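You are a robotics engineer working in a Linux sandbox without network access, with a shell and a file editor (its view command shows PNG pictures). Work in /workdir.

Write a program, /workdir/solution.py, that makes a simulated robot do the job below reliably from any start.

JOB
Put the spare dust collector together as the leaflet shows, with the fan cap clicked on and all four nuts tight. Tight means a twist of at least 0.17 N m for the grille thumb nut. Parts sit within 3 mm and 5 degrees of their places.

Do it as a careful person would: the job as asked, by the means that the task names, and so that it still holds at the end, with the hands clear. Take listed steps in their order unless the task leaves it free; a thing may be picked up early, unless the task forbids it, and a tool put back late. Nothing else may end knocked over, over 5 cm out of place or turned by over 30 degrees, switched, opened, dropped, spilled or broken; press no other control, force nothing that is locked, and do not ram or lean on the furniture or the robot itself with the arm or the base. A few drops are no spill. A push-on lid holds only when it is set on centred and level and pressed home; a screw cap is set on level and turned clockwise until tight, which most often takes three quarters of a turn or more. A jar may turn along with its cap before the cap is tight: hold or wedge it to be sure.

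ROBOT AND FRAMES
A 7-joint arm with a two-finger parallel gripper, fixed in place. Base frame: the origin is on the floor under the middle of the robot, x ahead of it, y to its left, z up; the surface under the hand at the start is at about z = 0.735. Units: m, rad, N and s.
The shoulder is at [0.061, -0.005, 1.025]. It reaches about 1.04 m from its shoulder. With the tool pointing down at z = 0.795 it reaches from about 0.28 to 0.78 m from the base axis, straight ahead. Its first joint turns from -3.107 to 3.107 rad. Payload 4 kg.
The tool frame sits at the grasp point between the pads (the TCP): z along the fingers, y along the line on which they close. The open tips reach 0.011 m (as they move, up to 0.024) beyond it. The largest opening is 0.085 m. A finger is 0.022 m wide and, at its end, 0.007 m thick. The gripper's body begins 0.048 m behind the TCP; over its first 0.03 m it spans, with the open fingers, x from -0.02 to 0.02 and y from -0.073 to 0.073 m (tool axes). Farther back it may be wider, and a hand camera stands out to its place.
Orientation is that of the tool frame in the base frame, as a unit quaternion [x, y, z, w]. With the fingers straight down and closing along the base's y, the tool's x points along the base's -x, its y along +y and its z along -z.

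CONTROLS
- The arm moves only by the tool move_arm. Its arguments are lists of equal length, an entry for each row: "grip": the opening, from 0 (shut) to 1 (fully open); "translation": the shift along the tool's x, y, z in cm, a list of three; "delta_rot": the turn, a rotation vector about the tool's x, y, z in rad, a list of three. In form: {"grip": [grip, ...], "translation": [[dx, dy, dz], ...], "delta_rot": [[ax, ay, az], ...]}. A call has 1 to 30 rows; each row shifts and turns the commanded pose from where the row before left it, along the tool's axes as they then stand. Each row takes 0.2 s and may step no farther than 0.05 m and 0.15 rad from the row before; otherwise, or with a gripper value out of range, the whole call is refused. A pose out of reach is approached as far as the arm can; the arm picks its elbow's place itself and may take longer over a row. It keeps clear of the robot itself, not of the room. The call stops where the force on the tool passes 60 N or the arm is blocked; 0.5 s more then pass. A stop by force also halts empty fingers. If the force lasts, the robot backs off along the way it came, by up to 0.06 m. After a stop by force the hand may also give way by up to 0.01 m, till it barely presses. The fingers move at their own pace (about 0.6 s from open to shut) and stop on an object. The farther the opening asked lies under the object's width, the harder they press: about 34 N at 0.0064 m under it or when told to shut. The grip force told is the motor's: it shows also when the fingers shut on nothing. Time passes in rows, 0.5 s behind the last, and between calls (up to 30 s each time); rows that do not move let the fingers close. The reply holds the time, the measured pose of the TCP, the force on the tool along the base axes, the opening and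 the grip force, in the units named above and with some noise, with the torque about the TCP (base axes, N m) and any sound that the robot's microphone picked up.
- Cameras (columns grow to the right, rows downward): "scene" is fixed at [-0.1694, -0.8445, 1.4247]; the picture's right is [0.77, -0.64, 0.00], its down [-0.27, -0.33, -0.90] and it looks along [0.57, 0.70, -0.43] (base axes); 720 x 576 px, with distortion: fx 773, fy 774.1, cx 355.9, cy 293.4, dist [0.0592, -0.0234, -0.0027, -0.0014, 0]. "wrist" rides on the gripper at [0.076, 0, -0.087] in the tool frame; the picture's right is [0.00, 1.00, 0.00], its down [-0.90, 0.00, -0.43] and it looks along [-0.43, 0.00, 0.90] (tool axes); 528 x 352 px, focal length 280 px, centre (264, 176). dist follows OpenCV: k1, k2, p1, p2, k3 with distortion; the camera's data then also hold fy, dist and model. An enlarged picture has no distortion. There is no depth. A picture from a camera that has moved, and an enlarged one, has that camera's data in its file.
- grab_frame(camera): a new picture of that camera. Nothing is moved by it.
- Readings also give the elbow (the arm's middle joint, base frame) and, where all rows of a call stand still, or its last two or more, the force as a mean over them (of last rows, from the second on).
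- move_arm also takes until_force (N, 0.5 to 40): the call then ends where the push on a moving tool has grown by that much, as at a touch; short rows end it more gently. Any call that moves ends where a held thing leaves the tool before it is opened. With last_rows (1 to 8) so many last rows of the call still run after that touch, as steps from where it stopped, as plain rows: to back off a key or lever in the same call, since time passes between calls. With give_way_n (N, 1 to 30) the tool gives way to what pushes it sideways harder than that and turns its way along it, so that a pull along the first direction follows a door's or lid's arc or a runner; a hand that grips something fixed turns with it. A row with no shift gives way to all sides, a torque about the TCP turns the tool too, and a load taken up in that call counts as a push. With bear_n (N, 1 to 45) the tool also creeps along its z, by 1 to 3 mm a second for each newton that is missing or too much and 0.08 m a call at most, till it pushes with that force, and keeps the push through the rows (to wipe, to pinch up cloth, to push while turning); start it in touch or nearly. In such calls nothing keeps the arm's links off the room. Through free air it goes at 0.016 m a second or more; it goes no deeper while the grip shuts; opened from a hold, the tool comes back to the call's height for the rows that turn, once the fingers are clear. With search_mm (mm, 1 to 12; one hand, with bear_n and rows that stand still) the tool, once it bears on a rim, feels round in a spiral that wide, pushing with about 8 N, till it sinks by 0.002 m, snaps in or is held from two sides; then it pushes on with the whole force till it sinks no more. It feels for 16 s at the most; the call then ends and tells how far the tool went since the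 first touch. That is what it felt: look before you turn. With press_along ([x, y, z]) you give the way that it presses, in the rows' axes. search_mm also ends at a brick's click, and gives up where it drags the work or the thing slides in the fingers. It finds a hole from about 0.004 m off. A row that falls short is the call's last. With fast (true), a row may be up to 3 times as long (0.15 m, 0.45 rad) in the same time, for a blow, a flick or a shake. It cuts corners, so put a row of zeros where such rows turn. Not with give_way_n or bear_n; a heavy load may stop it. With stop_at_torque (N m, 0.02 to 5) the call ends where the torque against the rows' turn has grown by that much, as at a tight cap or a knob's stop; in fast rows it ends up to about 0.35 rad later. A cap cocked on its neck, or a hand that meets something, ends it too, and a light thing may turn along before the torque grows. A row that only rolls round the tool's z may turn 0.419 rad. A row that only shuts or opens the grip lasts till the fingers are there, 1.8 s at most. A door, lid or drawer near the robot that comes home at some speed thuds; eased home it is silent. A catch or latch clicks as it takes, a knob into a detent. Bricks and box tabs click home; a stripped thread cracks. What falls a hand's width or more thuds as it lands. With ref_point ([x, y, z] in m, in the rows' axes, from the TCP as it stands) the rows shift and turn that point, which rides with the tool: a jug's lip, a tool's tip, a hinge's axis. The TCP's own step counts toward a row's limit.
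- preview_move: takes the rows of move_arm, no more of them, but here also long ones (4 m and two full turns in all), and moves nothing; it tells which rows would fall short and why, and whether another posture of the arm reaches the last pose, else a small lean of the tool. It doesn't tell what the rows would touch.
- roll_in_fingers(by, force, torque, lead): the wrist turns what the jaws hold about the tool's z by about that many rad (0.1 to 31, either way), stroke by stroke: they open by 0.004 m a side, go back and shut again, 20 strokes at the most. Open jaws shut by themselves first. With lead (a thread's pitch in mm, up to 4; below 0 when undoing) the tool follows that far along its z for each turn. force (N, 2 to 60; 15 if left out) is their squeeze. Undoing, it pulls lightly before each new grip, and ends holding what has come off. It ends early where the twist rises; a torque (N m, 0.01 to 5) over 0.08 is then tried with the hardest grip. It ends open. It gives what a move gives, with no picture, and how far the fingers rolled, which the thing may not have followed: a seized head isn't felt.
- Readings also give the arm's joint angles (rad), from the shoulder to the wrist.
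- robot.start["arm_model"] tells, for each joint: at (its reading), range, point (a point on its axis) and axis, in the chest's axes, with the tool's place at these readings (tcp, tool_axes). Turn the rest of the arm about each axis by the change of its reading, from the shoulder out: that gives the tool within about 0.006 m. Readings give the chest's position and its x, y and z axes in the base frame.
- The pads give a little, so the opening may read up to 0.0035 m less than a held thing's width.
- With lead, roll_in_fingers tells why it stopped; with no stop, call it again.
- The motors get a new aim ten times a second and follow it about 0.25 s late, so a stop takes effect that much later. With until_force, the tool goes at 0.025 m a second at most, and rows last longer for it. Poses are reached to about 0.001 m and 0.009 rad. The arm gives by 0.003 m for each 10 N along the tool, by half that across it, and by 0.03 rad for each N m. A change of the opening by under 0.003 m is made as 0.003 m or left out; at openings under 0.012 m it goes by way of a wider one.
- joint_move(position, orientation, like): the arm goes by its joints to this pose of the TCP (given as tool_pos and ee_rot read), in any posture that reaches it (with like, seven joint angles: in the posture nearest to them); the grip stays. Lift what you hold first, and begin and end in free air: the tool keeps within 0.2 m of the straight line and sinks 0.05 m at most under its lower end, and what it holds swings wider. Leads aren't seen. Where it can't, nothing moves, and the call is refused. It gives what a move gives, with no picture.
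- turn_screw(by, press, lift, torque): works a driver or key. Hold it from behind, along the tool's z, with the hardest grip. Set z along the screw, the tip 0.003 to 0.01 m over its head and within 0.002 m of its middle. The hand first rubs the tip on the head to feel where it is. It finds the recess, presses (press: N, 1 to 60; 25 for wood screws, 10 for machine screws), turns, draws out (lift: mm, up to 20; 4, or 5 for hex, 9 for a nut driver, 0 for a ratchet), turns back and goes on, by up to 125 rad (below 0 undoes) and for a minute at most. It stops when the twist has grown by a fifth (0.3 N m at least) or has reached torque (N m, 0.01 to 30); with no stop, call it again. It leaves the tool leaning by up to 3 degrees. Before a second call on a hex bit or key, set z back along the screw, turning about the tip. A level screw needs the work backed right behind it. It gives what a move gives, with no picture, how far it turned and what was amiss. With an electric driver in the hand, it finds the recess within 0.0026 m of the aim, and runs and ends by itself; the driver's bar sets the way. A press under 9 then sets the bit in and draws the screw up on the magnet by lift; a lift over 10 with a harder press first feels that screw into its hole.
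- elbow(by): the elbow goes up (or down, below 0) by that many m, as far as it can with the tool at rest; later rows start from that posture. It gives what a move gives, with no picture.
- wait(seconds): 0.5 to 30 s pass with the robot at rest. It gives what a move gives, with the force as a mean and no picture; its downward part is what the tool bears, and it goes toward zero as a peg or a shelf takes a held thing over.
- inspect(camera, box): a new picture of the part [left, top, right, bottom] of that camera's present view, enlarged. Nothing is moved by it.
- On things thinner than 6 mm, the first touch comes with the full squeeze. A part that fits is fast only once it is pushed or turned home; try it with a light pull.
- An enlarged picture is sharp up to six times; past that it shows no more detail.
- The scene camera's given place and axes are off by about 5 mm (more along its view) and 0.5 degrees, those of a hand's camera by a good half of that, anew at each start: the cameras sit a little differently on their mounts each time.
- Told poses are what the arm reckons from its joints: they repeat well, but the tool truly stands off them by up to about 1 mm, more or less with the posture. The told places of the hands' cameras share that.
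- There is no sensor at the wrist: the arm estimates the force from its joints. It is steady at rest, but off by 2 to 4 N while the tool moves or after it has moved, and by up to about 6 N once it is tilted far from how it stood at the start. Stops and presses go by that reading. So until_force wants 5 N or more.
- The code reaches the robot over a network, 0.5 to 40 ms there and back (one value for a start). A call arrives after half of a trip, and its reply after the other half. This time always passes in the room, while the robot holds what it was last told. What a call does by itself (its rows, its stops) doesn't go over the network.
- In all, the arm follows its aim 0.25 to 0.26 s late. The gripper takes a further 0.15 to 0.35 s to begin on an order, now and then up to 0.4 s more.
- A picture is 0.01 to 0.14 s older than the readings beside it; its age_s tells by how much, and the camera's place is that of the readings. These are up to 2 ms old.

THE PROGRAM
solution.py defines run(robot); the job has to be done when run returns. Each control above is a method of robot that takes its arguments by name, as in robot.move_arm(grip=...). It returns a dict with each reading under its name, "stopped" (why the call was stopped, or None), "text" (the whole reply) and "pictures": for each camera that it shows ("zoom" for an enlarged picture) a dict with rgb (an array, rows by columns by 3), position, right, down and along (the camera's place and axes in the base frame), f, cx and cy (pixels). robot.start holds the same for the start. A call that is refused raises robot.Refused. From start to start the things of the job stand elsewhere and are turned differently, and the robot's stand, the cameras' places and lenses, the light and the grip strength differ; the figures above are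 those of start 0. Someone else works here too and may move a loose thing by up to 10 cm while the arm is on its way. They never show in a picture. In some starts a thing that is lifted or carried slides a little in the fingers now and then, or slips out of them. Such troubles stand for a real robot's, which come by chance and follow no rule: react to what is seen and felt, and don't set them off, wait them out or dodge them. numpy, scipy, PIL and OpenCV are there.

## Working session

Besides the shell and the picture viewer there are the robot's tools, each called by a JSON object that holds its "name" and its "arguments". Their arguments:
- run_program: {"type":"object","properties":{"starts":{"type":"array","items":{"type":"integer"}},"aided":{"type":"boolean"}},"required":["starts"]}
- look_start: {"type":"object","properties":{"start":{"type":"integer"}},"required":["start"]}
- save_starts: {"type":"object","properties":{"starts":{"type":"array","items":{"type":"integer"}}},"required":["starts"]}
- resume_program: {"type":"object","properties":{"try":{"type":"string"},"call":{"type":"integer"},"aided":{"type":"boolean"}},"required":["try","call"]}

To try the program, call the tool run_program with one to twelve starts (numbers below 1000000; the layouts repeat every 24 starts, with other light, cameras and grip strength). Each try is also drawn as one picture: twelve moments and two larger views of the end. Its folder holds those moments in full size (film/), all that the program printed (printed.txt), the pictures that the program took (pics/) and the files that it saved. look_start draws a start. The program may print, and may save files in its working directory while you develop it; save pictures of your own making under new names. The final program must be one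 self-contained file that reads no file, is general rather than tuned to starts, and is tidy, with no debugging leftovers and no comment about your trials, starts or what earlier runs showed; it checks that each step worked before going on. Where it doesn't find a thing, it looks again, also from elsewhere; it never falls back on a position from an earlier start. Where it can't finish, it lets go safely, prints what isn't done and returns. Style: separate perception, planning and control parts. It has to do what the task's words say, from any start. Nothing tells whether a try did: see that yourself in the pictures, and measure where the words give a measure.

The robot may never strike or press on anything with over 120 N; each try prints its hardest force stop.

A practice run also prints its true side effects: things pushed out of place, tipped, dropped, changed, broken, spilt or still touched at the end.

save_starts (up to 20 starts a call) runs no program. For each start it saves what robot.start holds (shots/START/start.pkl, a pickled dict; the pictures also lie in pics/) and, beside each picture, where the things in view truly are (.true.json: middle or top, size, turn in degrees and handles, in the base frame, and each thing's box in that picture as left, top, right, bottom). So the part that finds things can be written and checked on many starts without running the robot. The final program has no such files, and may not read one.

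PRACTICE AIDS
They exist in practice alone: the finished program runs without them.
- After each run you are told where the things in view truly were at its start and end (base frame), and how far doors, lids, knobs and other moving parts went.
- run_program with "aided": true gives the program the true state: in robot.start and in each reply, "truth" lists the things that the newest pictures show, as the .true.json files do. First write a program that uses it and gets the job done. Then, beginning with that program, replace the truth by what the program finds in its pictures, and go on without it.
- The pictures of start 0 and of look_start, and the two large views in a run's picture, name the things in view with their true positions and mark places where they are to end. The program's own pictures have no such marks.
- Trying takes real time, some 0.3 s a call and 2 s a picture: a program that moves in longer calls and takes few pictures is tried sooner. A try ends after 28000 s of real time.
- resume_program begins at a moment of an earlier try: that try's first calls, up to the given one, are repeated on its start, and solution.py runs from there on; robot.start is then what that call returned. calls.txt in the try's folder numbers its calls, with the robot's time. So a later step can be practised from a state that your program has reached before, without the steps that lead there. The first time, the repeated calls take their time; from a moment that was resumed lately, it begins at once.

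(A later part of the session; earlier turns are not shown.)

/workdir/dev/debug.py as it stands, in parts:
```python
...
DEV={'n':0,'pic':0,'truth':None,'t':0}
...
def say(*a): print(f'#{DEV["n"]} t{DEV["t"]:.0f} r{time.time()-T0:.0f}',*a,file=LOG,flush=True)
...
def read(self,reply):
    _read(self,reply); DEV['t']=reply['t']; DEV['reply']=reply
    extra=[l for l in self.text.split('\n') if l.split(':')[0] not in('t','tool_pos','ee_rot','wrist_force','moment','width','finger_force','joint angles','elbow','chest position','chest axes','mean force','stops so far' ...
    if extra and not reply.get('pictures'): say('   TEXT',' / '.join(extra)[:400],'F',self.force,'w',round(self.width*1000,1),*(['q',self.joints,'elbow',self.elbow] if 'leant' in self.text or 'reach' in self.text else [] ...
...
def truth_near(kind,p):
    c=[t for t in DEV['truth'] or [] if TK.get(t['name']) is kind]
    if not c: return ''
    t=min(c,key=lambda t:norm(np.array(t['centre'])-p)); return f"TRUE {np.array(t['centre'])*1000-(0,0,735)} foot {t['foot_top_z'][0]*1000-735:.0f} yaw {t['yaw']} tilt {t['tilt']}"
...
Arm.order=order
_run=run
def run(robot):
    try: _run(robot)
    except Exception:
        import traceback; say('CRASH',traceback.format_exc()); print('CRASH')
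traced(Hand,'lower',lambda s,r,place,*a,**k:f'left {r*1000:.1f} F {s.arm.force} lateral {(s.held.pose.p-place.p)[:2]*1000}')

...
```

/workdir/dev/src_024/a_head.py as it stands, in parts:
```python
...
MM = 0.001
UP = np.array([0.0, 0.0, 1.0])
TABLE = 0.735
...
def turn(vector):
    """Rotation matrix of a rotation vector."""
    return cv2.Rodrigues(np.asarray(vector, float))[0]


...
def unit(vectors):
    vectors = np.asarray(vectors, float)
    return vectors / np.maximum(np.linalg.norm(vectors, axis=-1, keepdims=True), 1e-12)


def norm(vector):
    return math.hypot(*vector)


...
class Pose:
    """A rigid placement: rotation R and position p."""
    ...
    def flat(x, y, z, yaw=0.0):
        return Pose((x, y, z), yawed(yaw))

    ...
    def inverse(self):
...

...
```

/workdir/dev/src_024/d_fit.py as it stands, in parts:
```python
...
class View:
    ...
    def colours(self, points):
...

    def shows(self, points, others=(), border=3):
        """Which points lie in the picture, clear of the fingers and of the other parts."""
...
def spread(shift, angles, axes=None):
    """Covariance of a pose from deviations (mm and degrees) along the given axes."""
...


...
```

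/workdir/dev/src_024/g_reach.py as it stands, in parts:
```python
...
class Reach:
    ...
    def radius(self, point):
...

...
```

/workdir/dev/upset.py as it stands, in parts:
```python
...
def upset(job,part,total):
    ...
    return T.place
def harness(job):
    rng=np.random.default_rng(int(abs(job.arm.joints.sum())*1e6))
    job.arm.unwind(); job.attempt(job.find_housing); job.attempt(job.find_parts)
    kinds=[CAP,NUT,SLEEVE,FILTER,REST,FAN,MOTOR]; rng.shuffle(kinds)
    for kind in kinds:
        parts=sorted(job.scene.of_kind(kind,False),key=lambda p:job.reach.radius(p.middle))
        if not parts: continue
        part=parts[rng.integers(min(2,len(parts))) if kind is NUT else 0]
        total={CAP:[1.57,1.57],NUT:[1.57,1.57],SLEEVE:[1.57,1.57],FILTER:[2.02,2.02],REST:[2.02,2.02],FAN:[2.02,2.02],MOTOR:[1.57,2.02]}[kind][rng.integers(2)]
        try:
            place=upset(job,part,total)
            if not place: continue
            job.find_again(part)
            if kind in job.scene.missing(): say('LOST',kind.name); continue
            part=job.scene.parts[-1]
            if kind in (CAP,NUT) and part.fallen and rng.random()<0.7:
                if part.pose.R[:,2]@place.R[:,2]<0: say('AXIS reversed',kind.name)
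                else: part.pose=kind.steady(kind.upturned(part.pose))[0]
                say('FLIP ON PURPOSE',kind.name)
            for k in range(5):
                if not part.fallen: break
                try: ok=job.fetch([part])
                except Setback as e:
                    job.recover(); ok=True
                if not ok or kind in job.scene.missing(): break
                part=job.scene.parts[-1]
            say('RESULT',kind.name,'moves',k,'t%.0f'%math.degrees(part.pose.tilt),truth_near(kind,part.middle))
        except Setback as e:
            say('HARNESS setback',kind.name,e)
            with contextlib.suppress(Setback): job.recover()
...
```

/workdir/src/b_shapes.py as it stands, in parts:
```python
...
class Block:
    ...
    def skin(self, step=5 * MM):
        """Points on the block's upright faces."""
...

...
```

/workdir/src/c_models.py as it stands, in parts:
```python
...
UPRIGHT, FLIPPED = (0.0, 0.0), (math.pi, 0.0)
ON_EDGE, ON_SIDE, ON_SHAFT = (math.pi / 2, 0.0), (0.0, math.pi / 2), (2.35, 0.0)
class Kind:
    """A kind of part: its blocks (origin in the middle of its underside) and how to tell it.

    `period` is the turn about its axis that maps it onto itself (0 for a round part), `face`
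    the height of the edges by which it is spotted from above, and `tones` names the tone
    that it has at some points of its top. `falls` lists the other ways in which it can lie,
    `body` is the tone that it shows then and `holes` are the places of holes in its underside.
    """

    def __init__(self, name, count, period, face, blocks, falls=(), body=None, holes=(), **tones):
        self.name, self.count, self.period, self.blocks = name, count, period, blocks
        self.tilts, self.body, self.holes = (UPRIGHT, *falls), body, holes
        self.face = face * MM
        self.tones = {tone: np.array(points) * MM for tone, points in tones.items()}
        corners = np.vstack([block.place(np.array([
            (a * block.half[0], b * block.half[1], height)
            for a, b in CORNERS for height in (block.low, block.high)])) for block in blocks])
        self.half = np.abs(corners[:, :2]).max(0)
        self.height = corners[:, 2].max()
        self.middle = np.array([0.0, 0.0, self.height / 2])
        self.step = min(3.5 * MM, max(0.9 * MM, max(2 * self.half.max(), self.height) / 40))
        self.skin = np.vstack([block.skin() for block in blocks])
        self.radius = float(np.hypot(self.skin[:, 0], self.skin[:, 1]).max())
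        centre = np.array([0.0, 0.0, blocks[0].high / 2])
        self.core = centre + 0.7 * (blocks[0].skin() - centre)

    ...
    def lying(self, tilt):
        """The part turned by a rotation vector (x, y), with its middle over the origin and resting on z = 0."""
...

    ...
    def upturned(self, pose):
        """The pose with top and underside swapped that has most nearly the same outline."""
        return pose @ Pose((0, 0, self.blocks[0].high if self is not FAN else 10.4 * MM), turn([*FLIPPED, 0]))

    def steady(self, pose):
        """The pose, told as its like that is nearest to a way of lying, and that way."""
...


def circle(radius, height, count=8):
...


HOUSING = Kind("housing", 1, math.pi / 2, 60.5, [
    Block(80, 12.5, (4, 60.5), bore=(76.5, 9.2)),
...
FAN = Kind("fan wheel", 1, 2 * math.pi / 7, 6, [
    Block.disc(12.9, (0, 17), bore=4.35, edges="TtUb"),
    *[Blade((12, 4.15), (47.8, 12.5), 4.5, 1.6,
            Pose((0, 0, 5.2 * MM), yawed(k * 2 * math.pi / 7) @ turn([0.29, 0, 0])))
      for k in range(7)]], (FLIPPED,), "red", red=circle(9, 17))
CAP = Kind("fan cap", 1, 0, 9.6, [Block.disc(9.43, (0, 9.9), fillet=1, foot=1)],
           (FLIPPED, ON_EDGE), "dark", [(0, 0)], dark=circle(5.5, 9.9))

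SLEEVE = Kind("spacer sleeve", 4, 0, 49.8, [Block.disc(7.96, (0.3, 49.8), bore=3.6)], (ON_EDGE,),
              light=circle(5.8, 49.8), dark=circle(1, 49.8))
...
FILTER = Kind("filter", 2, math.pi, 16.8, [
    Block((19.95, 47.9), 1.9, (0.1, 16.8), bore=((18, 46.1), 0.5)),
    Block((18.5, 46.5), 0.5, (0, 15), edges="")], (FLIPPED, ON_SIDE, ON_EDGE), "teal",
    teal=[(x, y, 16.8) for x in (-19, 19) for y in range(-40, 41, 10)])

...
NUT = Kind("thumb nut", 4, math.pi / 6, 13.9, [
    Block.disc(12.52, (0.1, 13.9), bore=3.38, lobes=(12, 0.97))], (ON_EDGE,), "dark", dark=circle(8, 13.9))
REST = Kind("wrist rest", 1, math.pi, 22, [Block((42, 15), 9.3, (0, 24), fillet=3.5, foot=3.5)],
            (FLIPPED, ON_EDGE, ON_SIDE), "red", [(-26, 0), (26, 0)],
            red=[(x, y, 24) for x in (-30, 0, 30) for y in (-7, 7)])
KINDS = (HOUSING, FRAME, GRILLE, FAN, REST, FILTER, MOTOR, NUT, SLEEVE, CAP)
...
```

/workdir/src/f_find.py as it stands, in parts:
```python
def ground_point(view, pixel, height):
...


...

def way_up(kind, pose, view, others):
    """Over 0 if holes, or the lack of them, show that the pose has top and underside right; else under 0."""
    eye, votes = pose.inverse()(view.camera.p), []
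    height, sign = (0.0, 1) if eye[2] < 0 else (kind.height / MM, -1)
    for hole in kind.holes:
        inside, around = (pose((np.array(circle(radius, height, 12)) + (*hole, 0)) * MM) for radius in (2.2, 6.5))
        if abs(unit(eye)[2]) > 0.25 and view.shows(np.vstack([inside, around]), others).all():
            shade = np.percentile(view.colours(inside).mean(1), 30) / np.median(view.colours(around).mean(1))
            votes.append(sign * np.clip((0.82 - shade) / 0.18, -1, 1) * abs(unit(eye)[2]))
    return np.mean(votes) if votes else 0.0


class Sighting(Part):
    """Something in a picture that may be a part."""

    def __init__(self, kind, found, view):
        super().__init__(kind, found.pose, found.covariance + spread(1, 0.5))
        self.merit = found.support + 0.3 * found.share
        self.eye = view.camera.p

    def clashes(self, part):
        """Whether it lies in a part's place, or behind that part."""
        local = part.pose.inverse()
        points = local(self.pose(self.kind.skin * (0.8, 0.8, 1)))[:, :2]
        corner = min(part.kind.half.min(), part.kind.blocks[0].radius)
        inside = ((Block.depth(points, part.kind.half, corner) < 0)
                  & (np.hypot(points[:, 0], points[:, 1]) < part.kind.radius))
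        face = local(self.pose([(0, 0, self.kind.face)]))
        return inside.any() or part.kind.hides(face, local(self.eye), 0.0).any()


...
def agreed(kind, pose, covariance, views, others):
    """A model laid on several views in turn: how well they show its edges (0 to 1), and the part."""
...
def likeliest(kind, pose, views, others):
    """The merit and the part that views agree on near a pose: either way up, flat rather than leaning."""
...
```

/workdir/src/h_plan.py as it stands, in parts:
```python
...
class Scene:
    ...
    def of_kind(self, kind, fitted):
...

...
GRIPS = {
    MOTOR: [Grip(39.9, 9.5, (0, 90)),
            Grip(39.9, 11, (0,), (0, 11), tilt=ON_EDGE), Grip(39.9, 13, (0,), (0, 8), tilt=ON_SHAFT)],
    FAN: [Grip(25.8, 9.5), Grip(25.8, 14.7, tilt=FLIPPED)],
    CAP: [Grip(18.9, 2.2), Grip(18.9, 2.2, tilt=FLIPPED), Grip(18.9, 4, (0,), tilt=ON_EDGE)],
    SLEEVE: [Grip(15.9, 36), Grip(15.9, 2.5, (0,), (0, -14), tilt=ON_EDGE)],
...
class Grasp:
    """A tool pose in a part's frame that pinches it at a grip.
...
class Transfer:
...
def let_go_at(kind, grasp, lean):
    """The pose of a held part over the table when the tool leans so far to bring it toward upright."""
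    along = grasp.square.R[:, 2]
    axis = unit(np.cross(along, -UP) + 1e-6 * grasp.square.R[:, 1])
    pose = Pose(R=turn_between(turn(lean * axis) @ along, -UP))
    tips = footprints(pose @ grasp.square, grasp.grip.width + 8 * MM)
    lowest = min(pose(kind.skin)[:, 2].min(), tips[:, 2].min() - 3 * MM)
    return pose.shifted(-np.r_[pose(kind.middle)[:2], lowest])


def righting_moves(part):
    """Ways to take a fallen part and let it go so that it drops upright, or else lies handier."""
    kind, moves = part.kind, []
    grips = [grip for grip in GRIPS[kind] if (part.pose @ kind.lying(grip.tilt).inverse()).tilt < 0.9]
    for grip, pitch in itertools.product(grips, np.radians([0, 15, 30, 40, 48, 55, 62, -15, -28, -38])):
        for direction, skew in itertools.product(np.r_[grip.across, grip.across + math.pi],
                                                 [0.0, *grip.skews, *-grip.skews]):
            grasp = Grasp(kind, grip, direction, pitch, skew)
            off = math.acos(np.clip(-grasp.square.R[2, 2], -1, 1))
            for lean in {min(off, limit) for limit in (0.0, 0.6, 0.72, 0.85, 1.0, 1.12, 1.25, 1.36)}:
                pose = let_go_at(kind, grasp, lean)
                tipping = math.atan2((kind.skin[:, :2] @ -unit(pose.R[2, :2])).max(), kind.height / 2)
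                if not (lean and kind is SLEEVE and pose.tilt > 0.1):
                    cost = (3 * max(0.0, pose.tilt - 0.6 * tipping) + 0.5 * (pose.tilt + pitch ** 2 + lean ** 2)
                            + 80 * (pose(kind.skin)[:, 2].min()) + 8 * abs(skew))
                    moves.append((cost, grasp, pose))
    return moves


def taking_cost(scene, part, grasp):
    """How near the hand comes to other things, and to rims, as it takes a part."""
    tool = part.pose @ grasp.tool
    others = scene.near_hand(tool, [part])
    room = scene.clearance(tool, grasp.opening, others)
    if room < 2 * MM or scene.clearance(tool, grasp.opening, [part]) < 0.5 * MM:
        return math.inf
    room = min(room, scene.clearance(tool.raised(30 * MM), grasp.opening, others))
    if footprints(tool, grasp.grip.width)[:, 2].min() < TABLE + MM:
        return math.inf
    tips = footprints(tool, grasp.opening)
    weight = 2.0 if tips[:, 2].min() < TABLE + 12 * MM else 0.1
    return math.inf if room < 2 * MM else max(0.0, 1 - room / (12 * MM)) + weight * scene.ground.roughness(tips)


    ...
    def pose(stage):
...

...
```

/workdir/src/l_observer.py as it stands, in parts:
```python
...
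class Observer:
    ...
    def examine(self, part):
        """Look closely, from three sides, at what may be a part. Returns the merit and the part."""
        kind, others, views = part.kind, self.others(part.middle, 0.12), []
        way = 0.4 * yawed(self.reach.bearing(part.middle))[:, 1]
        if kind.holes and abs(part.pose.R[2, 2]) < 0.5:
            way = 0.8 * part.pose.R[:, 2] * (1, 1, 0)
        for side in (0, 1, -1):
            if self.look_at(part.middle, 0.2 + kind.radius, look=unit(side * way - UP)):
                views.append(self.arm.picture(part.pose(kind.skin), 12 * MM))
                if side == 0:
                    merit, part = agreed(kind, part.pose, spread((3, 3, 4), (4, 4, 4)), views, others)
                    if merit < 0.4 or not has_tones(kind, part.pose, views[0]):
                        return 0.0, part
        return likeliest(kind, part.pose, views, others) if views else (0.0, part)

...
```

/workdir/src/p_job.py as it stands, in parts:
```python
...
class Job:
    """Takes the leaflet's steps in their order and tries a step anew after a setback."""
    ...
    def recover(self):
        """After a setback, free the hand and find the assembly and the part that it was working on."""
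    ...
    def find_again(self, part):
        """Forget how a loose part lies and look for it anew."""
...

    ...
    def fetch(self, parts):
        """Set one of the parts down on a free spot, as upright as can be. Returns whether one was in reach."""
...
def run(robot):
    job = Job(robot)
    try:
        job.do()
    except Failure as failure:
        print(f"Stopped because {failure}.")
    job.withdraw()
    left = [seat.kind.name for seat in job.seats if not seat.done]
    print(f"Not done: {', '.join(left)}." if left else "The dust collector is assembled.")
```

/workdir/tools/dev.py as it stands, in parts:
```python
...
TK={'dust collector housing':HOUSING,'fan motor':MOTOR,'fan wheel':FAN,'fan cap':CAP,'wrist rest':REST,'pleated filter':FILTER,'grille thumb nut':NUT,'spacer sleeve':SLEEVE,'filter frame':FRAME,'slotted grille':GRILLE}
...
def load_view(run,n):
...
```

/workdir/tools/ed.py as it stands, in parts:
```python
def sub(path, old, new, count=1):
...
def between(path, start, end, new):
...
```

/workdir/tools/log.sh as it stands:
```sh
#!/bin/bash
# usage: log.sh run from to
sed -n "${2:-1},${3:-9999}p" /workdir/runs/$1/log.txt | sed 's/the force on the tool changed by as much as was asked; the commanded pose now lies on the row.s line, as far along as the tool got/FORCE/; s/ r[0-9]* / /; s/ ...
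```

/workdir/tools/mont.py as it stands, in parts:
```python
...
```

View /workdir/view/pleat.png

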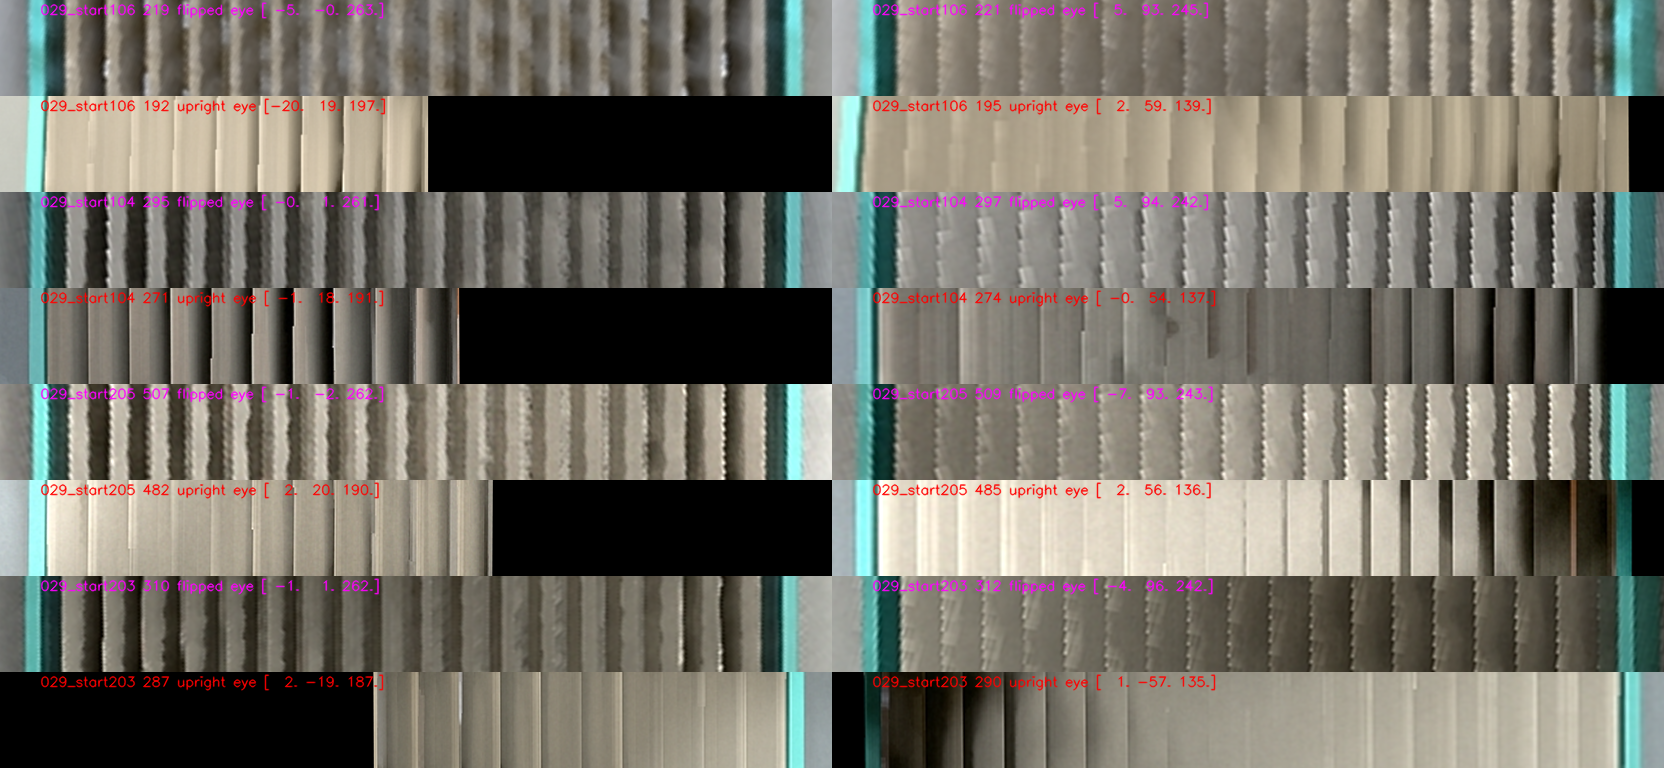

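```bash
cd /workdir && grep -h "DONE" runs/02[0-3]*/log.txt | grep "tilt 1[0-9][0-9]" | cut -c1-220 | head; grep -h "screw DONE" runs/023_start97/log.txt | cut -c1-220 | head -3; cat tools/ed.py; ls runs/024_start*/l*.pkl | wc -l; grep -l filter runs/024*/log.txt; grep -h "examine\|confirm\|trace" runs/024*/log.txt | grep filter | cut -c1-200
```

```text
#322 t472 r837 fit DONE filter [652.3 137.6 65.9 y16.0 t0.1] TRUE [652. 138.  74.] foot 66 yaw 16.0 tilt 180
def sub(path, old, new, count=1):
    s=open(path).read()
    assert old in s, (path, old[:70])
    open(path,'w').write(s.replace(old,new,count))
def between(path, start, end, new):
    s=open(path).read(); a=s.index(start); b=s.index(end,a) if end else len(s)
    open(path,'w').write(s[:a]+new+s[b:])
45
runs/024_start101/log.txt
runs/024_start102/log.txt
runs/024_start104/log.txt
runs/024_start105/log.txt
runs/024_start106/log.txt
runs/024_start110/log.txt
runs/024_start97/log.txt
#113 t176 r176 trace True filter near [406.94  24.11 751.93] [433.6 5.7 -0.1 y-86.7 t1.6] mid [433.82   5.71   8.28] TRUE [433.   6.   8.] foot 0 yaw -86.0 tilt 0
#283 t401 r370 trace True filter near [ 362.27 -146.26  733.36] [376.7 -142.1 1.4 y-64.0 t4.0] mid [ 376.96 -142.62    9.77] TRUE [ 377. -143.    8.] foot 0 yaw -64.0 tilt 0
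#206 t337 r298 trace True filter near [561.3  263.17 747.94] [577.4 184.8 4.3 y18.4 t0.9] mid [577.26 184.8   12.66] TRUE [576. 186.  12.] foot 4 yaw -162.0 tilt 0
#111 t179 r177 trace True filter near [448.5  227.12 744.51] [472.1 291.2 -0.4 y0.2 t0.7] mid [472.05 291.1    8.04] TRUE [472. 291.   8.] foot 0 yaw -180.0 tilt 0
#127 t188 r181 trace False filter near [400.26 259.62 750.29]  TRUE [411. 248.   8.] foot 0 yaw 155.0 tilt 0
#100 t153 r153 trace False filter near [ 384.94 -222.89  763.93]  TRUE [ 411. -241.   20.] foot 0 yaw -170.0 tilt 90
#238 t392 r369 trace True filter near [393.98 302.79 737.15] [381.9 301.9 -0.4 y-66.6 t1.9] mid [382.06 301.7    7.95] TRUE [382. 302.   8.] foot 0 yaw 113.0 tilt 0
```

```bash
cd /workdir && export OMP_NUM_THREADS=1 OPENBLAS_NUM_THREADS=1 && cp -r src dev/src_029 && python3 - <<'E'
exec(open('tools/ed.py').read())
p='src/c_models.py'
sub(p,"""    `body` is the tone that it shows then and `holes` are the places of holes in its underside.
""","""    `body` is the tone that it shows then, and `hollows` tell its underside from its top.
""")
sub(p,"falls=(), body=None, holes=(), **tones):","falls=(), body=None, hollows=(), **tones):")
sub(p,"self.tilts, self.body, self.holes = (UPRIGHT, *falls), body, holes","self.tilts, self.body, self.hollows = (UPRIGHT, *falls), body, hollows")
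sub(p,'''        return pose @ Pose((0, 0, self.blocks[0].high if self is not FAN else 10.4 * MM), turn([*FLIPPED, 0]))
''','''        widest = self.skin[np.hypot(*self.skin[:, :2].T) > 0.8 * self.radius, 2]
        return pose @ Pose((0, 0, widest.min() + widest.max()), turn([*FLIPPED, 0]))
''')
sub(p,'''HOUSING = Kind("housing"''','''def hole(x):
    """Points in a round hollow and points round it."""
    return [np.array(circle(radius, 0, 12)) + (x, 0, 0) for radius in (2.2, 6.5)]


def gap(side):
    """Points in the hollow between a filter's last pleat and its wall, and points on the pleats."""
    return [np.array([(x, side * y, 0) for x in (-10, 0, 10) for y in rows])
            for rows in ((44.3, 44.8, 45.3), np.arange(30, 43))]


HOUSING = Kind("housing"''')
sub(p,'"dark", [(0, 0)], dark','"dark", [hole(0)], dark')
sub(p,'''(FLIPPED, ON_SIDE, ON_EDGE), "teal",
''','''(FLIPPED, ON_SIDE, ON_EDGE), "teal", [gap(-1), gap(1)],
''')
sub(p,'"red", [(-26, 0), (26, 0)],','"red", [hole(-26), hole(26)],')
p='src/f_find.py'
between(p,'def way_up','class Sighting','''def way_up(kind, pose, view, others):
    """Over 0 if hollows, or the lack of them, show that the pose has the right side up; else under 0."""
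    eye, votes = unit(pose.inverse()(view.camera.p)), []
    height, sign = (0.0, 1) if eye[2] < 0 else (kind.height, -1)
    for hollow in kind.hollows:
        inside, around = (pose(points * MM + height * UP) for points in hollow)
        if abs(eye[2]) > 0.25 and view.shows(np.vstack([inside, around]), others).all():
            shade = np.percentile(view.colours(inside)[:, 0], 30) / np.median(view.colours(around)[:, 0])
            votes.append(sign * np.clip((0.82 - shade) / 0.18, -1, 1) * abs(eye[2]))
    return np.mean(votes) if votes else 0.0


''')
sub('src/l_observer.py','if kind.holes and','if kind.hollows and')
E
cat tools/t_loc.py; cat > /tmp/t_up.py <<'E'
exec(open('/workdir/tools/dev.py').read())
for k in KINDS: print(k.name, k.upturned(Pose()).p*1000)
names={k.name:k for k in KINDS}
for f in sorted(glob.glob('/workdir/runs/02[49]_start*/l[io][kc]*.pkl')):
    R=os.path.dirname(f); d=pickle.load(open(f,'rb')); kind=names[d['kind']]
    if not kind.hollows or not d.get('truth'): continue
    if 'lik' not in f and kind is not FILTER: continue
    views=[load_view(R,n) for n in d['views']]; others=[(names[k],Pose(p,r)) for k,p,r in d['others']]
    ts=[t for t in views[0].truth or [] if TK.get(t['name']) is kind]
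    if 'pose' in d: pose=Pose(*d['pose'])
    else:
        if not ts: continue
        t=min(ts,key=lambda t:norm(np.array(t['centre'][:2])-ground_point(views[0],views[0].size/2,TABLE)[:2])); pose=Pose.flat(*t['centre'][:2],t['foot_top_z'][0],np.radians(t['yaw']))
    m,part=likeliest(kind,pose,views,others)
    t=min(ts,key=lambda t:norm(np.array(t['centre'])-part.middle)) if ts else {'tilt':None}
    print(f[14:],kind.name,'%.2f t%.0f true'%(m,np.degrees(part.pose.tilt)),t['tilt'],np.array([way_up(kind,part.pose,v,others) for v in views]))
E
python3 /tmp/t_up.py
```

```text
exec(open('/workdir/tools/dev.py').read())
cv2.setNumThreads(1)
KN={k.name:k for k in KINDS}
_ag=agreed; REC={}
def agreed(*a):
    r=_ag(*a); REC[id(r[1])]=r[0]; KEEP.append(r[1]); return r
KEEP=[]
def case(f):
    run=os.path.dirname(f); d=pickle.load(open(f,'rb')); kind=KN[d['kind']]
    views=[load_view(run,n) for n in d['views']]; others=[(KN[k],Pose(p,R)) for k,p,R in d['others']]
    t0=time.time(); p=locate(kind,views,others)
    c=[t for t in d['truth'] if TK.get(t['name']) is kind and all(norm(np.array(t['centre'])-o(k.middle))>0.012 for k,o in others)]
    ref=p.middle if p else ground_point(views[0],views[0].size/2,TABLE)
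    t=min(c,key=lambda t:norm(np.array(t['centre'])-ref)) if c else None
    s=f'{run[-3:]} {d["views"][0]} {kind.name[-6:]} {time.time()-t0:.0f}s '
    if t: s+=f'true tilt {t["tilt"]} d {np.round((np.array(t["centre"])-ref)*1000).astype(int)} '
    if p: s+=f'tilt {math.degrees(p.pose.tilt):.0f} merit {REC[id(p)]:.2f} up {sum(way_up(kind,p.pose,v,others) for v in views):.1f}'
    else: s+='NONE'
    if not p or not t or abs(math.degrees(p.pose.tilt)-t['tilt'])>5 or norm(np.array(t['centre'])-ref)>0.004: s+=' <<<'
    return s
if __name__=='__main__':
    from multiprocessing import Pool
    fs=[f for a in sys.argv[1:] for f in (sorted(glob.glob(a+'/loc*.pkl')) if os.path.isdir(a) else [a])]
    with Pool(2) as P:
        for s in P.imap(case,fs): print(s,flush=True)
housing [ 0.   0.  98.9]
filter frame [ 0.  0. 23.]
grille [0. 0. 3.]
fan wheel [ 0.   0.  10.4]
wrist rest [ 0.  0. 24.]
filter [ 0.   0.  16.8]
motor [ 0.   0.  19.4]
thumb nut [ 0.  0. 14.]
spacer sleeve [ 0.   0.  50.1]
fan cap [0.  0.  9.9]
024_start101/loc109.pkl filter 0.99 t0 true 0 [0.94 0.97 0.94]
024_start102/loc279.pkl filter 0.91 t0 true 0 [0.98 0.45 0.71]
024_start104/loc202.pkl filter 0.99 t0 true 0 [0.57 1.   0.  ]
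024_start105/loc106.pkl filter 1.01 t180 true 0 [-0.07  0.82  0.48]
024_start106/loc123.pkl filter 0.98 t0 true 0 [0.83 0.91 0.73]
024_start110/loc096.pkl filter 0.04 t0 true 90 [0.99 0.95 0.96]
024_start97/loc234.pkl filter 0.98 t0 true 0 [0.21 0.88 0.96]
029_start101/lik063.pkl fan cap 0.99 t0 true 0 [1.   0.87 0.86]
029_start101/lik257.pkl wrist rest 0.91 t178 true 180 [1.   0.92 0.92]
029_start101/lik285.pkl wrist rest 1.00 t1 true 0 [0.98 0.91 0.91]
029_start104/lik078.pkl wrist rest 1.03 t179 true 180 [1.   0.92 0.92]
029_start104/lik104.pkl wrist rest 0.92 t1 true 0 [0.98 0.9  0.91]
029_start104/lik207.pkl fan cap 1.00 t0 true 0 [0.92 0.88 0.89]
029_start104/lik295.pkl filter 1.03 t180 true 180 [1.   0.92 0.92]
029_start104/loc289.pkl filter 0.99 t180 true 180 [1.   0.76 0.93]
029_start106/lik219.pkl filter 1.01 t180 true 180 [1.   0.45 0.92]
029_start106/lik372.pkl fan cap 0.95 t0 true 0 [0.97 0.9  0.89]
029_start106/loc212.pkl filter 0.94 t180 true 180 [1.   0.83 0.97]
029_start203/lik198.pkl fan cap 0.98 t180 true 180 [1.   0.93 0.92]
029_start203/lik225.pkl fan cap 0.99 t180 true 180 [1.   0.92 0.93]
029_start203/lik253.pkl fan cap 0.98 t90 true 90 [0.   0.22 0.61]
029_start203/lik281.pkl fan cap 0.98 t0 true 0 [0.87 0.89 0.93]
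029_start203/lik310.pkl filter 1.03 t180 true 180 [1.   0.89 0.93]
029_start203/loc304.pkl filter 0.96 t180 true 180 [1.   0.75 0.98]
029_start205/lik096.pkl fan cap 0.97 t180 true 180 [1.   0.93 0.92]
029_start205/lik125.pkl fan cap 0.97 t180 true 180 [1.   0.93 0.92]
029_start205/lik154.pkl fan cap 0.98 t180 true 180 [1.   0.92 0.92]
029_start205/lik185.pkl fan cap 0.96 t180 true 180 [1.   0.92 0.92]
029_start205/lik215.pkl fan cap 0.99 t180 true 180 [1.   0.93 0.92]
029_start205/lik245.pkl fan cap 0.98 t180 true 180 [1.   0.93 0.92]
029_start205/lik291.pkl wrist rest 1.01 t179 true 180 [1.   0.92 0.92]
029_start205/lik313.pkl wrist rest 1.02 t180 true 180 [1.   0.92 0.92]
029_start205/lik342.pkl wrist rest 1.03 t1 true 0 [1.   0.93 0.92]
029_start205/lik507.pkl filter 1.03 t180 true 180 [1.   0.92 0.92]
029_start205/loc501.pkl filter 0.98 t180 true 180 [1.   0.95 0.93]
029_start97/lik080.pkl fan cap 0.98 t90 true 90 [0.   0.49 0.61]
029_start97/lik110.pkl fan cap 0.96 t0 true 0 [0.95 0.78 0.86]
```

```bash
cd /workdir && export OMP_NUM_THREADS=1 OPENBLAS_NUM_THREADS=1 && cat > /tmp/t_up2.py <<'E'
exec(open('/workdir/tools/dev.py').read())
names={k.name:k for k in KINDS}; ims=[]
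for f in sorted(glob.glob('/workdir/runs/02[49]_start*/l[io][kc]*.pkl')):
    R=os.path.dirname(f); d=pickle.load(open(f,'rb')); kind=names[d['kind']]
    if kind is not FILTER or '110' in R: continue
    views=[load_view(R,n) for n in d['views']]; others=[(names[k],Pose(p,r)) for k,p,r in d['others']]
    ts=[t for t in views[0].truth or [] if TK.get(t['name']) is kind]
    t=min(ts,key=lambda t:norm(np.array(t['centre'][:2])-ground_point(views[0],views[0].size/2,TABLE)[:2])); pose=Pose.flat(*t['centre'][:2],t['foot_top_z'][0],np.radians(t['yaw']))
    m,part=agreed(kind,pose,spread((3,3,3),(1,1,3)),views,others)
    out=[]
    for v in views:
        for h in kind.hollows:
            i,a=(v.colours(part.pose(p*MM+kind.height*UP)) for p in h)
            out.append((np.percentile(i[:,0],30)/np.median(a[:,0]), np.median(i[:,0]/i[:,1])/np.median(a[:,0]/a[:,1]), np.percentile(i[:,0],70)/np.median(a[:,0])))
    out=np.array(out); print(f[14:],t['tilt'],out[:,0],out[:,1],out[:,2])
E
python3 /tmp/t_up2.py
```

```text
024_start101/loc109.pkl 0 [0.97 1.35 1.01 1.94 1.06 1.43] [0.95 0.89 0.94 0.85 0.95 0.95] [1.21 1.59 1.12 2.18 1.27 1.56]
024_start102/loc279.pkl 0 [0.98 1.1  0.85 0.95 1.08 0.9 ] [0.9  0.88 0.76 0.88 0.85 0.93] [1.05 1.32 0.94 1.02 1.14 0.95]
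024_start104/loc202.pkl 0 [0.87 0.97 1.61 0.75 1.15 0.55] [0.83 0.92 0.96 0.94 0.93 0.65] [0.92 1.02 1.77 1.02 1.28 0.77]
024_start105/loc106.pkl 0 [1.06 0.65 0.61 0.6  0.57 0.89] [0.94 1.03 0.89 0.97 1.   0.89] [1.24 0.81 1.15 0.73 1.12 1.13]
024_start106/loc123.pkl 0 [0.97 0.97 1.39 0.98 1.05 0.92] [0.98 0.89 0.9  0.95 0.97 0.85] [1.33 1.11 1.53 1.05 1.09 1.06]
024_start97/loc234.pkl 0 [0.72 1.2  0.97 1.4  2.45 1.05] [0.98 0.92 0.95 0.99 0.96 0.98] [1.13 1.5  1.04 1.49 2.61 1.13]
029_start104/lik295.pkl 180 [0.38 0.26 0.16 0.31 0.44 0.1 ] [0.63 0.65 0.34 0.92 0.8  0.26] [0.42 0.33 0.18 0.82 0.66 0.11]
029_start104/loc289.pkl 180 [0.17 0.17 0.13 0.7  0.52 0.04] [0.54 0.44 0.31 0.85 0.72 0.11] [0.3  0.25 0.18 0.83 0.62 0.08]
029_start106/lik219.pkl 180 [0.35 0.29 0.16 0.81 0.5  0.13] [0.6  0.58 0.31 0.92 0.78 0.31] [0.39 0.39 0.21 1.04 0.86 0.15]
029_start106/loc212.pkl 180 [0.29 0.54 0.21 0.69 0.42 0.16] [0.44 0.77 0.4  0.79 0.75 0.35] [0.38 0.63 0.25 0.8  0.57 0.32]
029_start203/lik310.pkl 180 [0.37 0.32 0.14 0.67 0.09 0.1 ] [0.51 0.58 0.25 0.86 0.42 0.22] [0.52 0.38 0.15 0.73 0.5  0.11]
029_start203/loc304.pkl 180 [0.09 0.28 0.06 0.71 0.21 0.05] [0.31 0.71 0.15 0.88 0.63 0.2 ] [0.19 0.45 0.09 0.8  0.4  0.1 ]
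029_start205/lik507.pkl 180 [0.26 0.32 0.1  0.34 0.16 0.15] [0.59 0.67 0.26 0.85 0.61 0.32] [0.27 0.39 0.13 0.5  0.56 0.16]
029_start205/loc501.pkl 180 [0.24 0.2  0.12 0.64 0.48 0.1 ] [0.56 0.44 0.34 0.9  0.62 0.25] [0.32 0.25 0.18 0.74 0.54 0.15]
```

```bash
cd /workdir && python3 - <<'E'
exec(open('tools/ed.py').read())
p='src/c_models.py'
between(p,'def hole(x):','HOUSING = Kind','''def hole(x):
    """Points in a round hollow, points round it, and the share of their light under which it shows."""
    return (*(np.array(circle(radius, 0, 12)) + (x, 0, 0) for radius in (2.2, 6.5)), 0.82)


def gap(side):
    """The same for the hollow between a filter's last pleat and its wall."""
    return (*(np.array([(x, side * y, 0) for x in (-10, 0, 10) for y in rows])
              for rows in ((44.5, 45, 45.5), range(30, 43))), 0.58)


''')
p='src/f_find.py'
sub(p,'for hollow in kind.hollows:','for *hollow, limit in kind.hollows:')
sub(p,'(0.82 - shade)','(limit - shade)')
E
tools/log.sh 029_start203 1 200 200 | awk -F'[# ]' '$2>=186 && $2<=286' | grep -v "match v\|elbow" | cut -c1-170; grep -h "UPSET fan cap\|UPSET thumb\|examine.*\(cap\|nut\)" runs/029_start*/log.txt | cut -c1-150 | grep -A1 UPSET | grep -v "^--"
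```

```text
#186 t311 lower left -1.1 F [-1.6 -1.5 1.9] lateral [-0.25 0.42]
#189 t314 let_go lean 42
#189 t314 UPSET fan cap 90 [432.4 80.4 18.1 y150.0 t90.0]
#202 t338 examine 0.98 fan cap mid [428.23 57.46 5.06] y-170 t180 TRUE [428. 57. 5.] foot 0 yaw -8.0 tilt 180
#202 t338 trace True fan cap near [432.18 75.9 751.99] 
#202 t338 AXIS reversed fan cap
#202 t338 FLIP ON PURPOSE fan cap
#206 t349 take fan cap from tilt 180 pitch -38 skew 0 at [0. 0.] w 18.8 ff 17.4 in-hand offset [-0.09 0.09 -0.08] [-0.08 -0.08 -0.] q [0.13 1.04 -0.13 1.38 0.15 1.4 -0.02
#213 t362 lower left 0.8 F [-2.4 -1.2 6.2] lateral [-0.16 -0.34]
#216 t366 let_go lean 64
#229 t389 examine 0.99 fan cap mid [629.78 -91.56 9.] y-137 t180 TRUE [629. -91. 9.] foot 4 yaw 77.0 tilt 180
#229 t389 trace True fan cap near [628.26 -115.58 757.08] 
#229 t389 fetch True
#233 t402 take fan cap from tilt 180 pitch 62 skew 0 at [0. 0.] w 18.8 ff 17.5 in-hand offset [-0.14 -0.51 -0.75] [0.01 -0. 0.] q [-0.86 1.29 -0.38 1.27 -0.74 1.12 2.36]
#241 t418 TEXT stopped in row 9: FORCE F [-2.7 -1.4 2.9] w 18.8
#241 t418 lower left 1.6 F [-2.7 -1.4 2.9] lateral [-0.24 0.41]
#244 t421 let_go lean 41
#258 t447 examine 0.98 fan cap mid [626.64 -112. 13.76] y165 t90 TRUE [627. -112. 14.] foot 1 yaw -15.0 tilt 90
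#258 t447 trace True fan cap near [628.21 -114.85 753.83] 
#258 t447 fetch True
#262 t459 take fan cap from tilt 90 pitch -28 skew 0 at [0. 0.] w 18.8 ff 16.8 in-hand offset [-0. -0.17 0.19] [-0.18 0. 0.] q [-0.12 1.07 -0.37 1.2 0.83 1.25 0.8]
#269 t472 TEXT stopped in row 9: FORCE F [-3.2 -2.4 1.5] w 18.8
#269 t472 lower left 1.4 F [-3.2 -2.4 1.5] lateral [-0.07 0.93]
#272 t476 let_go lean 34
#285 t500 examine 0.98 fan cap mid [625.64 -115.53 9.4] y1 t0 TRUE [625. -115. 9.] foot 4 yaw 11.0 tilt 0
#285 t500 trace True fan cap near [628.37 -114.32 750.88] 
#285 t500 fetch True
#285 t500 RESULT fan cap moves 3 t0 TRUE [625. -115. 9.] foot 4 yaw 11.0 tilt 0
#204 t280 r254 UPSET thumb nut 90 [375.5 -334.9 15.7 y0.0 t90.0]
#217 t295 r267 examine 0.84 thumb nut mid [ 379.95 -330.95   12.74] y123 t91 TRUE [ 380. -331.   13.] foot -5 yaw -45.0 tilt 90
#335 t492 r463 UPSET fan cap 90 [536.1 331.8 13.4 y180.0 t90.0]
#349 t521 r494 examine 0.96 fan cap mid [538.97 328.44  14.01] y30 t90 
#153 t244 r239 UPSET thumb nut 90 [431.2 -392.3 13.3 y0.0 t90.0]
#166 t265 r260 examine 0.88 thumb nut mid [ 436.9  -386.96   12.79] y-59 t91 TRUE [ 437. -387.   12.] foot -5 yaw -45.0 tilt 90
#300 t441 r417 UPSET thumb nut 90 [449.5 -92.4 15.7 y-120.0 t90.0]
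#313 t461 r437 examine 0.88 thumb nut mid [448.51 -98.29  11.87] y-7 t90 TRUE [594. -74.  11.] foot 4 yaw -22.0 tilt 0
#228 t353 r331 UPSET thumb nut 90 [535.8 -154.4 13.3 y0.0 t90.0]
#241 t375 r355 examine 0.82 thumb nut mid [ 537.19 -147.09   16.19] y179 t89 
#189 t314 r300 UPSET fan cap 90 [432.4 80.4 18.1 y150.0 t90.0]
#202 t338 r329 examine 0.98 fan cap mid [428.23  57.46   5.06] y-170 t180 TRUE [428.  57.   5.] foot 0 yaw -8.0 tilt 180
#87 t143 r138 UPSET fan cap 90 [344.3 505.6 15.8 y-150.0 t90.0]
#101 t161 r153 examine 0.97 fan cap mid [367.83 495.11   6.49] y-168 t180 TRUE [368. 496.   5.] foot 0 yaw 104.0 tilt 180
#70 t107 r110 UPSET fan cap 90 [366.9 468.7 15.8 y150.0 t90.0]
#84 t132 r132 examine 0.98 fan cap mid [362.11 470.97   9.86] y-120 t90 TRUE [362. 471.  10.] foot -4 yaw 60.0 tilt 90
```

```bash
cd /workdir && export OMP_NUM_THREADS=1 OPENBLAS_NUM_THREADS=1 && python3 - <<'E'
exec(open('tools/ed.py').read())
p='src/h_plan.py'
sub(p,"tips[:, 2].min() - 3 * MM)","tips[:, 2].min() - 2 * MM)")
between(p,'def righting_moves','def taking_cost','''def dropping_cost(kind, pose):
    """How doubtful it is that a part let go in a pose drops upright, or else stays on its side."""
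    tipping = math.atan2((kind.skin[:, :2] @ -unit(pose.R[2, :2])).max(), kind.height / 2)
    fall = pose(kind.skin)[:, 2].min()
    if pose.tilt < tipping + 0.02:
        return 3 * max(0.0, pose.tilt - 0.6 * tipping) + 0.5 * pose.tilt + 80 * fall
    return 3 + 3 * abs(pose.tilt - math.pi / 2) + 160 * fall


def righting_moves(part):
    """Ways to take a fallen part and let it go so that it drops upright, or else lies handier."""
    kind, moves = part.kind, []
    grips = [grip for grip in GRIPS[kind] if (part.pose @ kind.lying(grip.tilt).inverse()).tilt < 0.9]
    for grip, pitch in itertools.product(grips, np.radians([0, 15, 30, 40, 48, 55, 62, -15, -28, -38])):
        for direction, skew in itertools.product(np.r_[grip.across, grip.across + math.pi],
                                                 [0.0, *grip.skews, *-grip.skews]):
            grasp = Grasp(kind, grip, direction, pitch, skew)
            off = math.acos(np.clip(-grasp.square.R[2, 2], -1, 1))
            on_side = float(np.clip(off - math.pi / 2, 0.0, 1.36))
            for lean in {min(off, limit) for limit in (0, 0.6, 0.72, 0.85, 1, 1.12, 1.25, 1.36, on_side)}:
                pose = let_go_at(kind, grasp, lean)
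                if not (lean and kind is SLEEVE and pose.tilt > 0.1):
                    cost = dropping_cost(kind, pose) + 0.5 * (pitch ** 2 + lean ** 2) + 8 * abs(skew)
                    moves.append((cost, grasp, pose))
    return moves


''')
E
cat tools/t_right.py
```

```text
exec(open('/workdir/tools/dev.py').read())

def truth(s):
    f=sorted(glob.glob(f'/workdir/shots/{s}/pics/*scene*.true.json'))[0]
    T=json.load(open(f)); return T['things'] if isinstance(T,dict) else T
s=int(sys.argv[1]); rng=np.random.default_rng(s)
st=pickle.load(open(f'/workdir/shots/{s}/start.pkl','rb')); reach=Reach(st); sc=Scene()
sc.parts=[Part(TK[t['name']],tpose(t),spread(1,1)) for t in truth(s)]; sc.ground.map[:]=0
f=f'runs/017_start{s}/scene.pkl'
if os.path.exists(f): sc.ground.map=pickle.load(open(f,'rb'))['ground']
sc.ground.known=[np.array(st['tool_pos']),*(p.middle for p in sc.parts)]
for kind in (CAP,NUT,SLEEVE,FILTER,REST,FAN,MOTOR):
    part=min(sc.of_kind(kind,False),key=lambda p:reach.radius(p.middle)); home=part.pose
    for grip in {g.tilt:g for g in GRIPS[kind]}.values():
        if grip.tilt==UPRIGHT: continue
        part.pose=Pose.flat(*home.p,rng.uniform(0,6.3))@kind.lying(grip.tilt); out=[]
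        for step in range(2):
            t0=time.time(); spots=free_spots(sc,reach,part)
            T=plan_transfer(sc,reach,part,righting_moves(part),[Pose.flat(*spot,k*math.pi/6) for spot in spots for k in range(12)],0.06)
            if not T: out.append(f'NONE {len(spots)}'); break
            e=T.place@T.grasp.square
            out.append(f'pitch {np.degrees(T.grasp.pitch):.0f} lean {np.degrees(math.acos(-e.R[2,2])):.0f} left {np.degrees(T.place.tilt):.0f} drop {(T.place(kind.skin)[:,2].min()-TABLE)*1000:.1f} r{reach.radius(e.p):.2f} {time.time()-t0:.1f}s')
            part.pose=Pose.flat(*spots[0],rng.uniform(0,6.3))@kind.lying(grip.tilt)
        print(kind.name,np.degrees(grip.tilt),' | '.join(out),flush=True)
    part.pose=home
```

```bash
cd /workdir && export OMP_NUM_THREADS=1 OPENBLAS_NUM_THREADS=1 && (python3 tools/t_right.py 5 > /tmp/r5.txt 2>&1 &  python3 tools/t_right.py 14 > /tmp/r14.txt 2>&1; wait); cat /tmp/r5.txt /tmp/r14.txt; tools/log.sh 029_start106 1 200 200 | awk -F'[# ]' '$2>=358' | cut -c1-190
```

```text
fan cap [180.   0.] pitch -38 lean 34 left 108 drop 3.4 r0.50 0.5s | pitch 62 lean 28 left 90 drop 3.1 r0.54 2.9s
fan cap [90.  0.] pitch -28 lean 34 left 28 drop 4.7 r0.53 0.1s | pitch 55 lean 0 left 35 drop 0.0 r0.51 0.1s
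thumb nut [90.  0.] pitch 15 lean 41 left 34 drop 1.6 r0.41 0.1s | pitch -28 lean 34 left 28 drop 2.0 r0.53 0.1s
spacer sleeve [90.  0.] pitch -38 lean 49 left 3 drop 0.0 r0.53 0.2s | pitch 48 lean 41 left 1 drop 0.0 r0.52 0.1s
filter [ 0. 90.] pitch 15 lean 49 left 41 drop 0.0 r0.54 0.2s | pitch 15 lean 49 left 41 drop 0.0 r0.54 0.2s
filter [90.  0.] pitch 30 lean 34 left 26 drop 0.0 r0.52 0.1s | pitch 30 lean 34 left 26 drop 0.0 r0.52 0.1s
filter [180.   0.] pitch -28 lean 62 left 90 drop 0.0 r0.54 0.6s | pitch -28 lean 78 left 74 drop 0.0 r0.54 0.7s
wrist rest [90.  0.] pitch 30 lean 49 left 41 drop 0.0 r0.51 0.5s | pitch -28 lean 49 left 41 drop 0.0 r0.50 0.5s
wrist rest [ 0. 90.] pitch 30 lean 34 left 26 drop 0.0 r0.54 0.1s | pitch -28 lean 34 left 28 drop 0.0 r0.53 0.1s
wrist rest [180.   0.] pitch 55 lean 57 left 68 drop 0.0 r0.50 1.9s | pitch -38 lean 78 left 64 drop 0.0 r0.50 2.4s
fan wheel [180.   0.] pitch -38 lean 78 left 64 drop 0.0 r0.54 2.5s | pitch -38 lean 78 left 64 drop 0.0 r0.54 3.0s
motor [90.  0.] pitch -38 lean 34 left 18 drop 0.0 r0.53 0.1s | pitch -38 lean 34 left 18 drop 0.0 r0.53 0.1s
motor [134.65   0.  ] pitch 15 lean 30 left 90 drop 0.0 r0.54 0.2s | pitch -38 lean 64 left 32 drop 0.0 r0.54 0.3s
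fan cap [180.   0.] pitch 62 lean 28 left 90 drop 3.1 r0.52 2.5s | pitch 62 lean 28 left 90 drop 3.0 r0.54 2.6s
fan cap [90.  0.] pitch 15 lean 41 left 34 drop 4.4 r0.53 0.1s | pitch 55 lean 0 left 35 drop 0.0 r0.55 0.1s
thumb nut [90.  0.] pitch 15 lean 41 left 34 drop 1.6 r0.47 0.1s | pitch 15 lean 41 left 34 drop 1.6 r0.43 0.1s
spacer sleeve [90.  0.] pitch 40 lean 49 left 1 drop 0.0 r0.49 0.3s | pitch 0 lean 0 left 90 drop 0.0 r0.54 0.2s
filter [ 0. 90.] pitch 15 lean 49 left 41 drop 0.0 r0.40 0.2s | pitch 15 lean 49 left 41 drop 0.0 r0.40 0.2s
filter [90.  0.] pitch 30 lean 34 left 26 drop 0.0 r0.51 0.1s | pitch -28 lean 34 left 28 drop 0.0 r0.43 0.1s
filter [180.   0.] pitch 55 lean 57 left 68 drop 0.0 r0.46 2.4s | pitch -38 lean 72 left 70 drop 0.0 r0.46 0.6s
wrist rest [90.  0.] pitch 40 lean 49 left 41 drop 0.0 r0.51 0.2s | pitch -28 lean 49 left 41 drop 0.0 r0.53 0.3s
wrist rest [ 0. 90.] pitch 30 lean 34 left 26 drop 0.0 r0.54 0.1s | pitch -28 lean 34 left 28 drop 0.0 r0.57 0.1s
wrist rest [180.   0.] pitch 62 lean 57 left 61 drop 0.0 r0.54 2.1s | pitch -28 lean 78 left 74 drop -0.0 r0.54 0.6s
fan wheel [180.   0.] pitch -38 lean 78 left 64 drop 0.0 r0.59 1.7s | pitch -38 lean 78 left 64 drop 0.0 r0.60 2.9s
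motor [90.  0.] pitch 30 lean 34 left 26 drop 0.0 r0.55 0.1s | pitch -28 lean 41 left 21 drop 0.0 r0.53 0.2s
motor [134.65   0.  ] pitch 15 lean 72 left 33 drop 0.0 r0.54 0.4s | pitch -38 lean 64 left 32 drop 0.0 r0.54 0.8s
#358 t546 let_go lean 36
#358 t546 fetch True
#358 t546 UPSET impossible wrist rest 3
#360 t552 match v360 fan cap: sup 0.94 share 1.00 d [-0.44 -1.34 0.2] [-0.2 -0.44 -0.02] surprise 0.6 [516.5 331.1 0.0 y3.0 t0.5]
#362 t556 TEXT stopped in row 13: FORCE F [-0.9 -1.7 -1.] w 31.5
#362 t556 take SETBACK the fingers met something beside the fan cap
#362 t556 HARNESS setback fan cap the fingers met something beside the fan cap
#362 t556 put_back 
#376 t583 examine 0.95 fan cap mid [517.11 331.83 5.35] y-74 t0 TRUE [516. 331. 5.] foot 0 yaw 161.0 tilt 0
#376 t583 trace True fan cap near [516.47 331.14 739.94] 
#376 t583 put_back 
```

```bash
cd /workdir && export OMP_NUM_THREADS=1 OPENBLAS_NUM_THREADS=1 && python3 - <<'E'
exec(open('tools/ed.py').read())
p='src/p_job.py'
sub(p,'''    except Failure as failure:
        print(f"Stopped because {failure}.")
''','''    except Exception as failure:  # whatever ends the job, the hand still has to let go safely
        print(f"Stopped: {failure}.")
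''')
sub('dev/debug.py','''_run=run
def run(robot):
    try: _run(robot)
    except Exception:
        import traceback; say('CRASH',traceback.format_exc()); print('CRASH')
''','''_do=Job.do
def do(self):
    try: _do(self)
    except Failure as e: say('FAILURE',e); raise
    except Exception:
        import traceback; say('CRASH',traceback.format_exc()); print('CRASH'); raise
Job.do=do
''')
import pickle
sig={s:[round(float(x),3) for x in pickle.load(open(f'shots/{s}/start.pkl','rb'))['joint angles']] for s in (200,204)}
src=open('dev/upset.py').read().split('def harness')[0]
open('dev/flipnut.py','w').write(src+f'''
_fp=Job.find_parts
def find_parts(job):
    _fp(job)
    if [round(float(x),3) for x in job.arm.robot.start['joint angles']] not in {list(sig.values())} or DEV.get('flipped'): return
    DEV['flipped']=True
    for part in sorted(job.scene.of_kind(NUT,False),key=lambda p:job.reach.radius(p.middle))[:2]:
        try:
            place=upset(job,part,1.57)
            if not place: continue
            job.find_again(part); part=job.scene.parts[-1]
            if part.fallen and part.pose.R[:,2]@place.R[:,2]>0: part.pose=NUT.steady(NUT.upturned(part.pose))[0]
            if part.fallen: job.fetch([part])
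            say('FLIPPED NUT',truth_near(NUT,job.scene.parts[-1].middle)); return
        except Setback as e:
            say('HARNESS setback',e); job.recover()
Job.find_parts=find_parts
''')
E
tools/build.sh dev/debug.py dev/flipnut.py; tail -20 dev/flipnut.py | head -5
```

```text
2440 solution.py
    h.move(T.place.raised(15*MM)); h.lower(T.place,[0.0]); h.let_go(2*part.kind.radius)
    say('UPSET',part.kind.name,'%.0f'%math.degrees(total),fmt(T.place)); job.part=None
    return T.place

_fp=Job.find_parts
```

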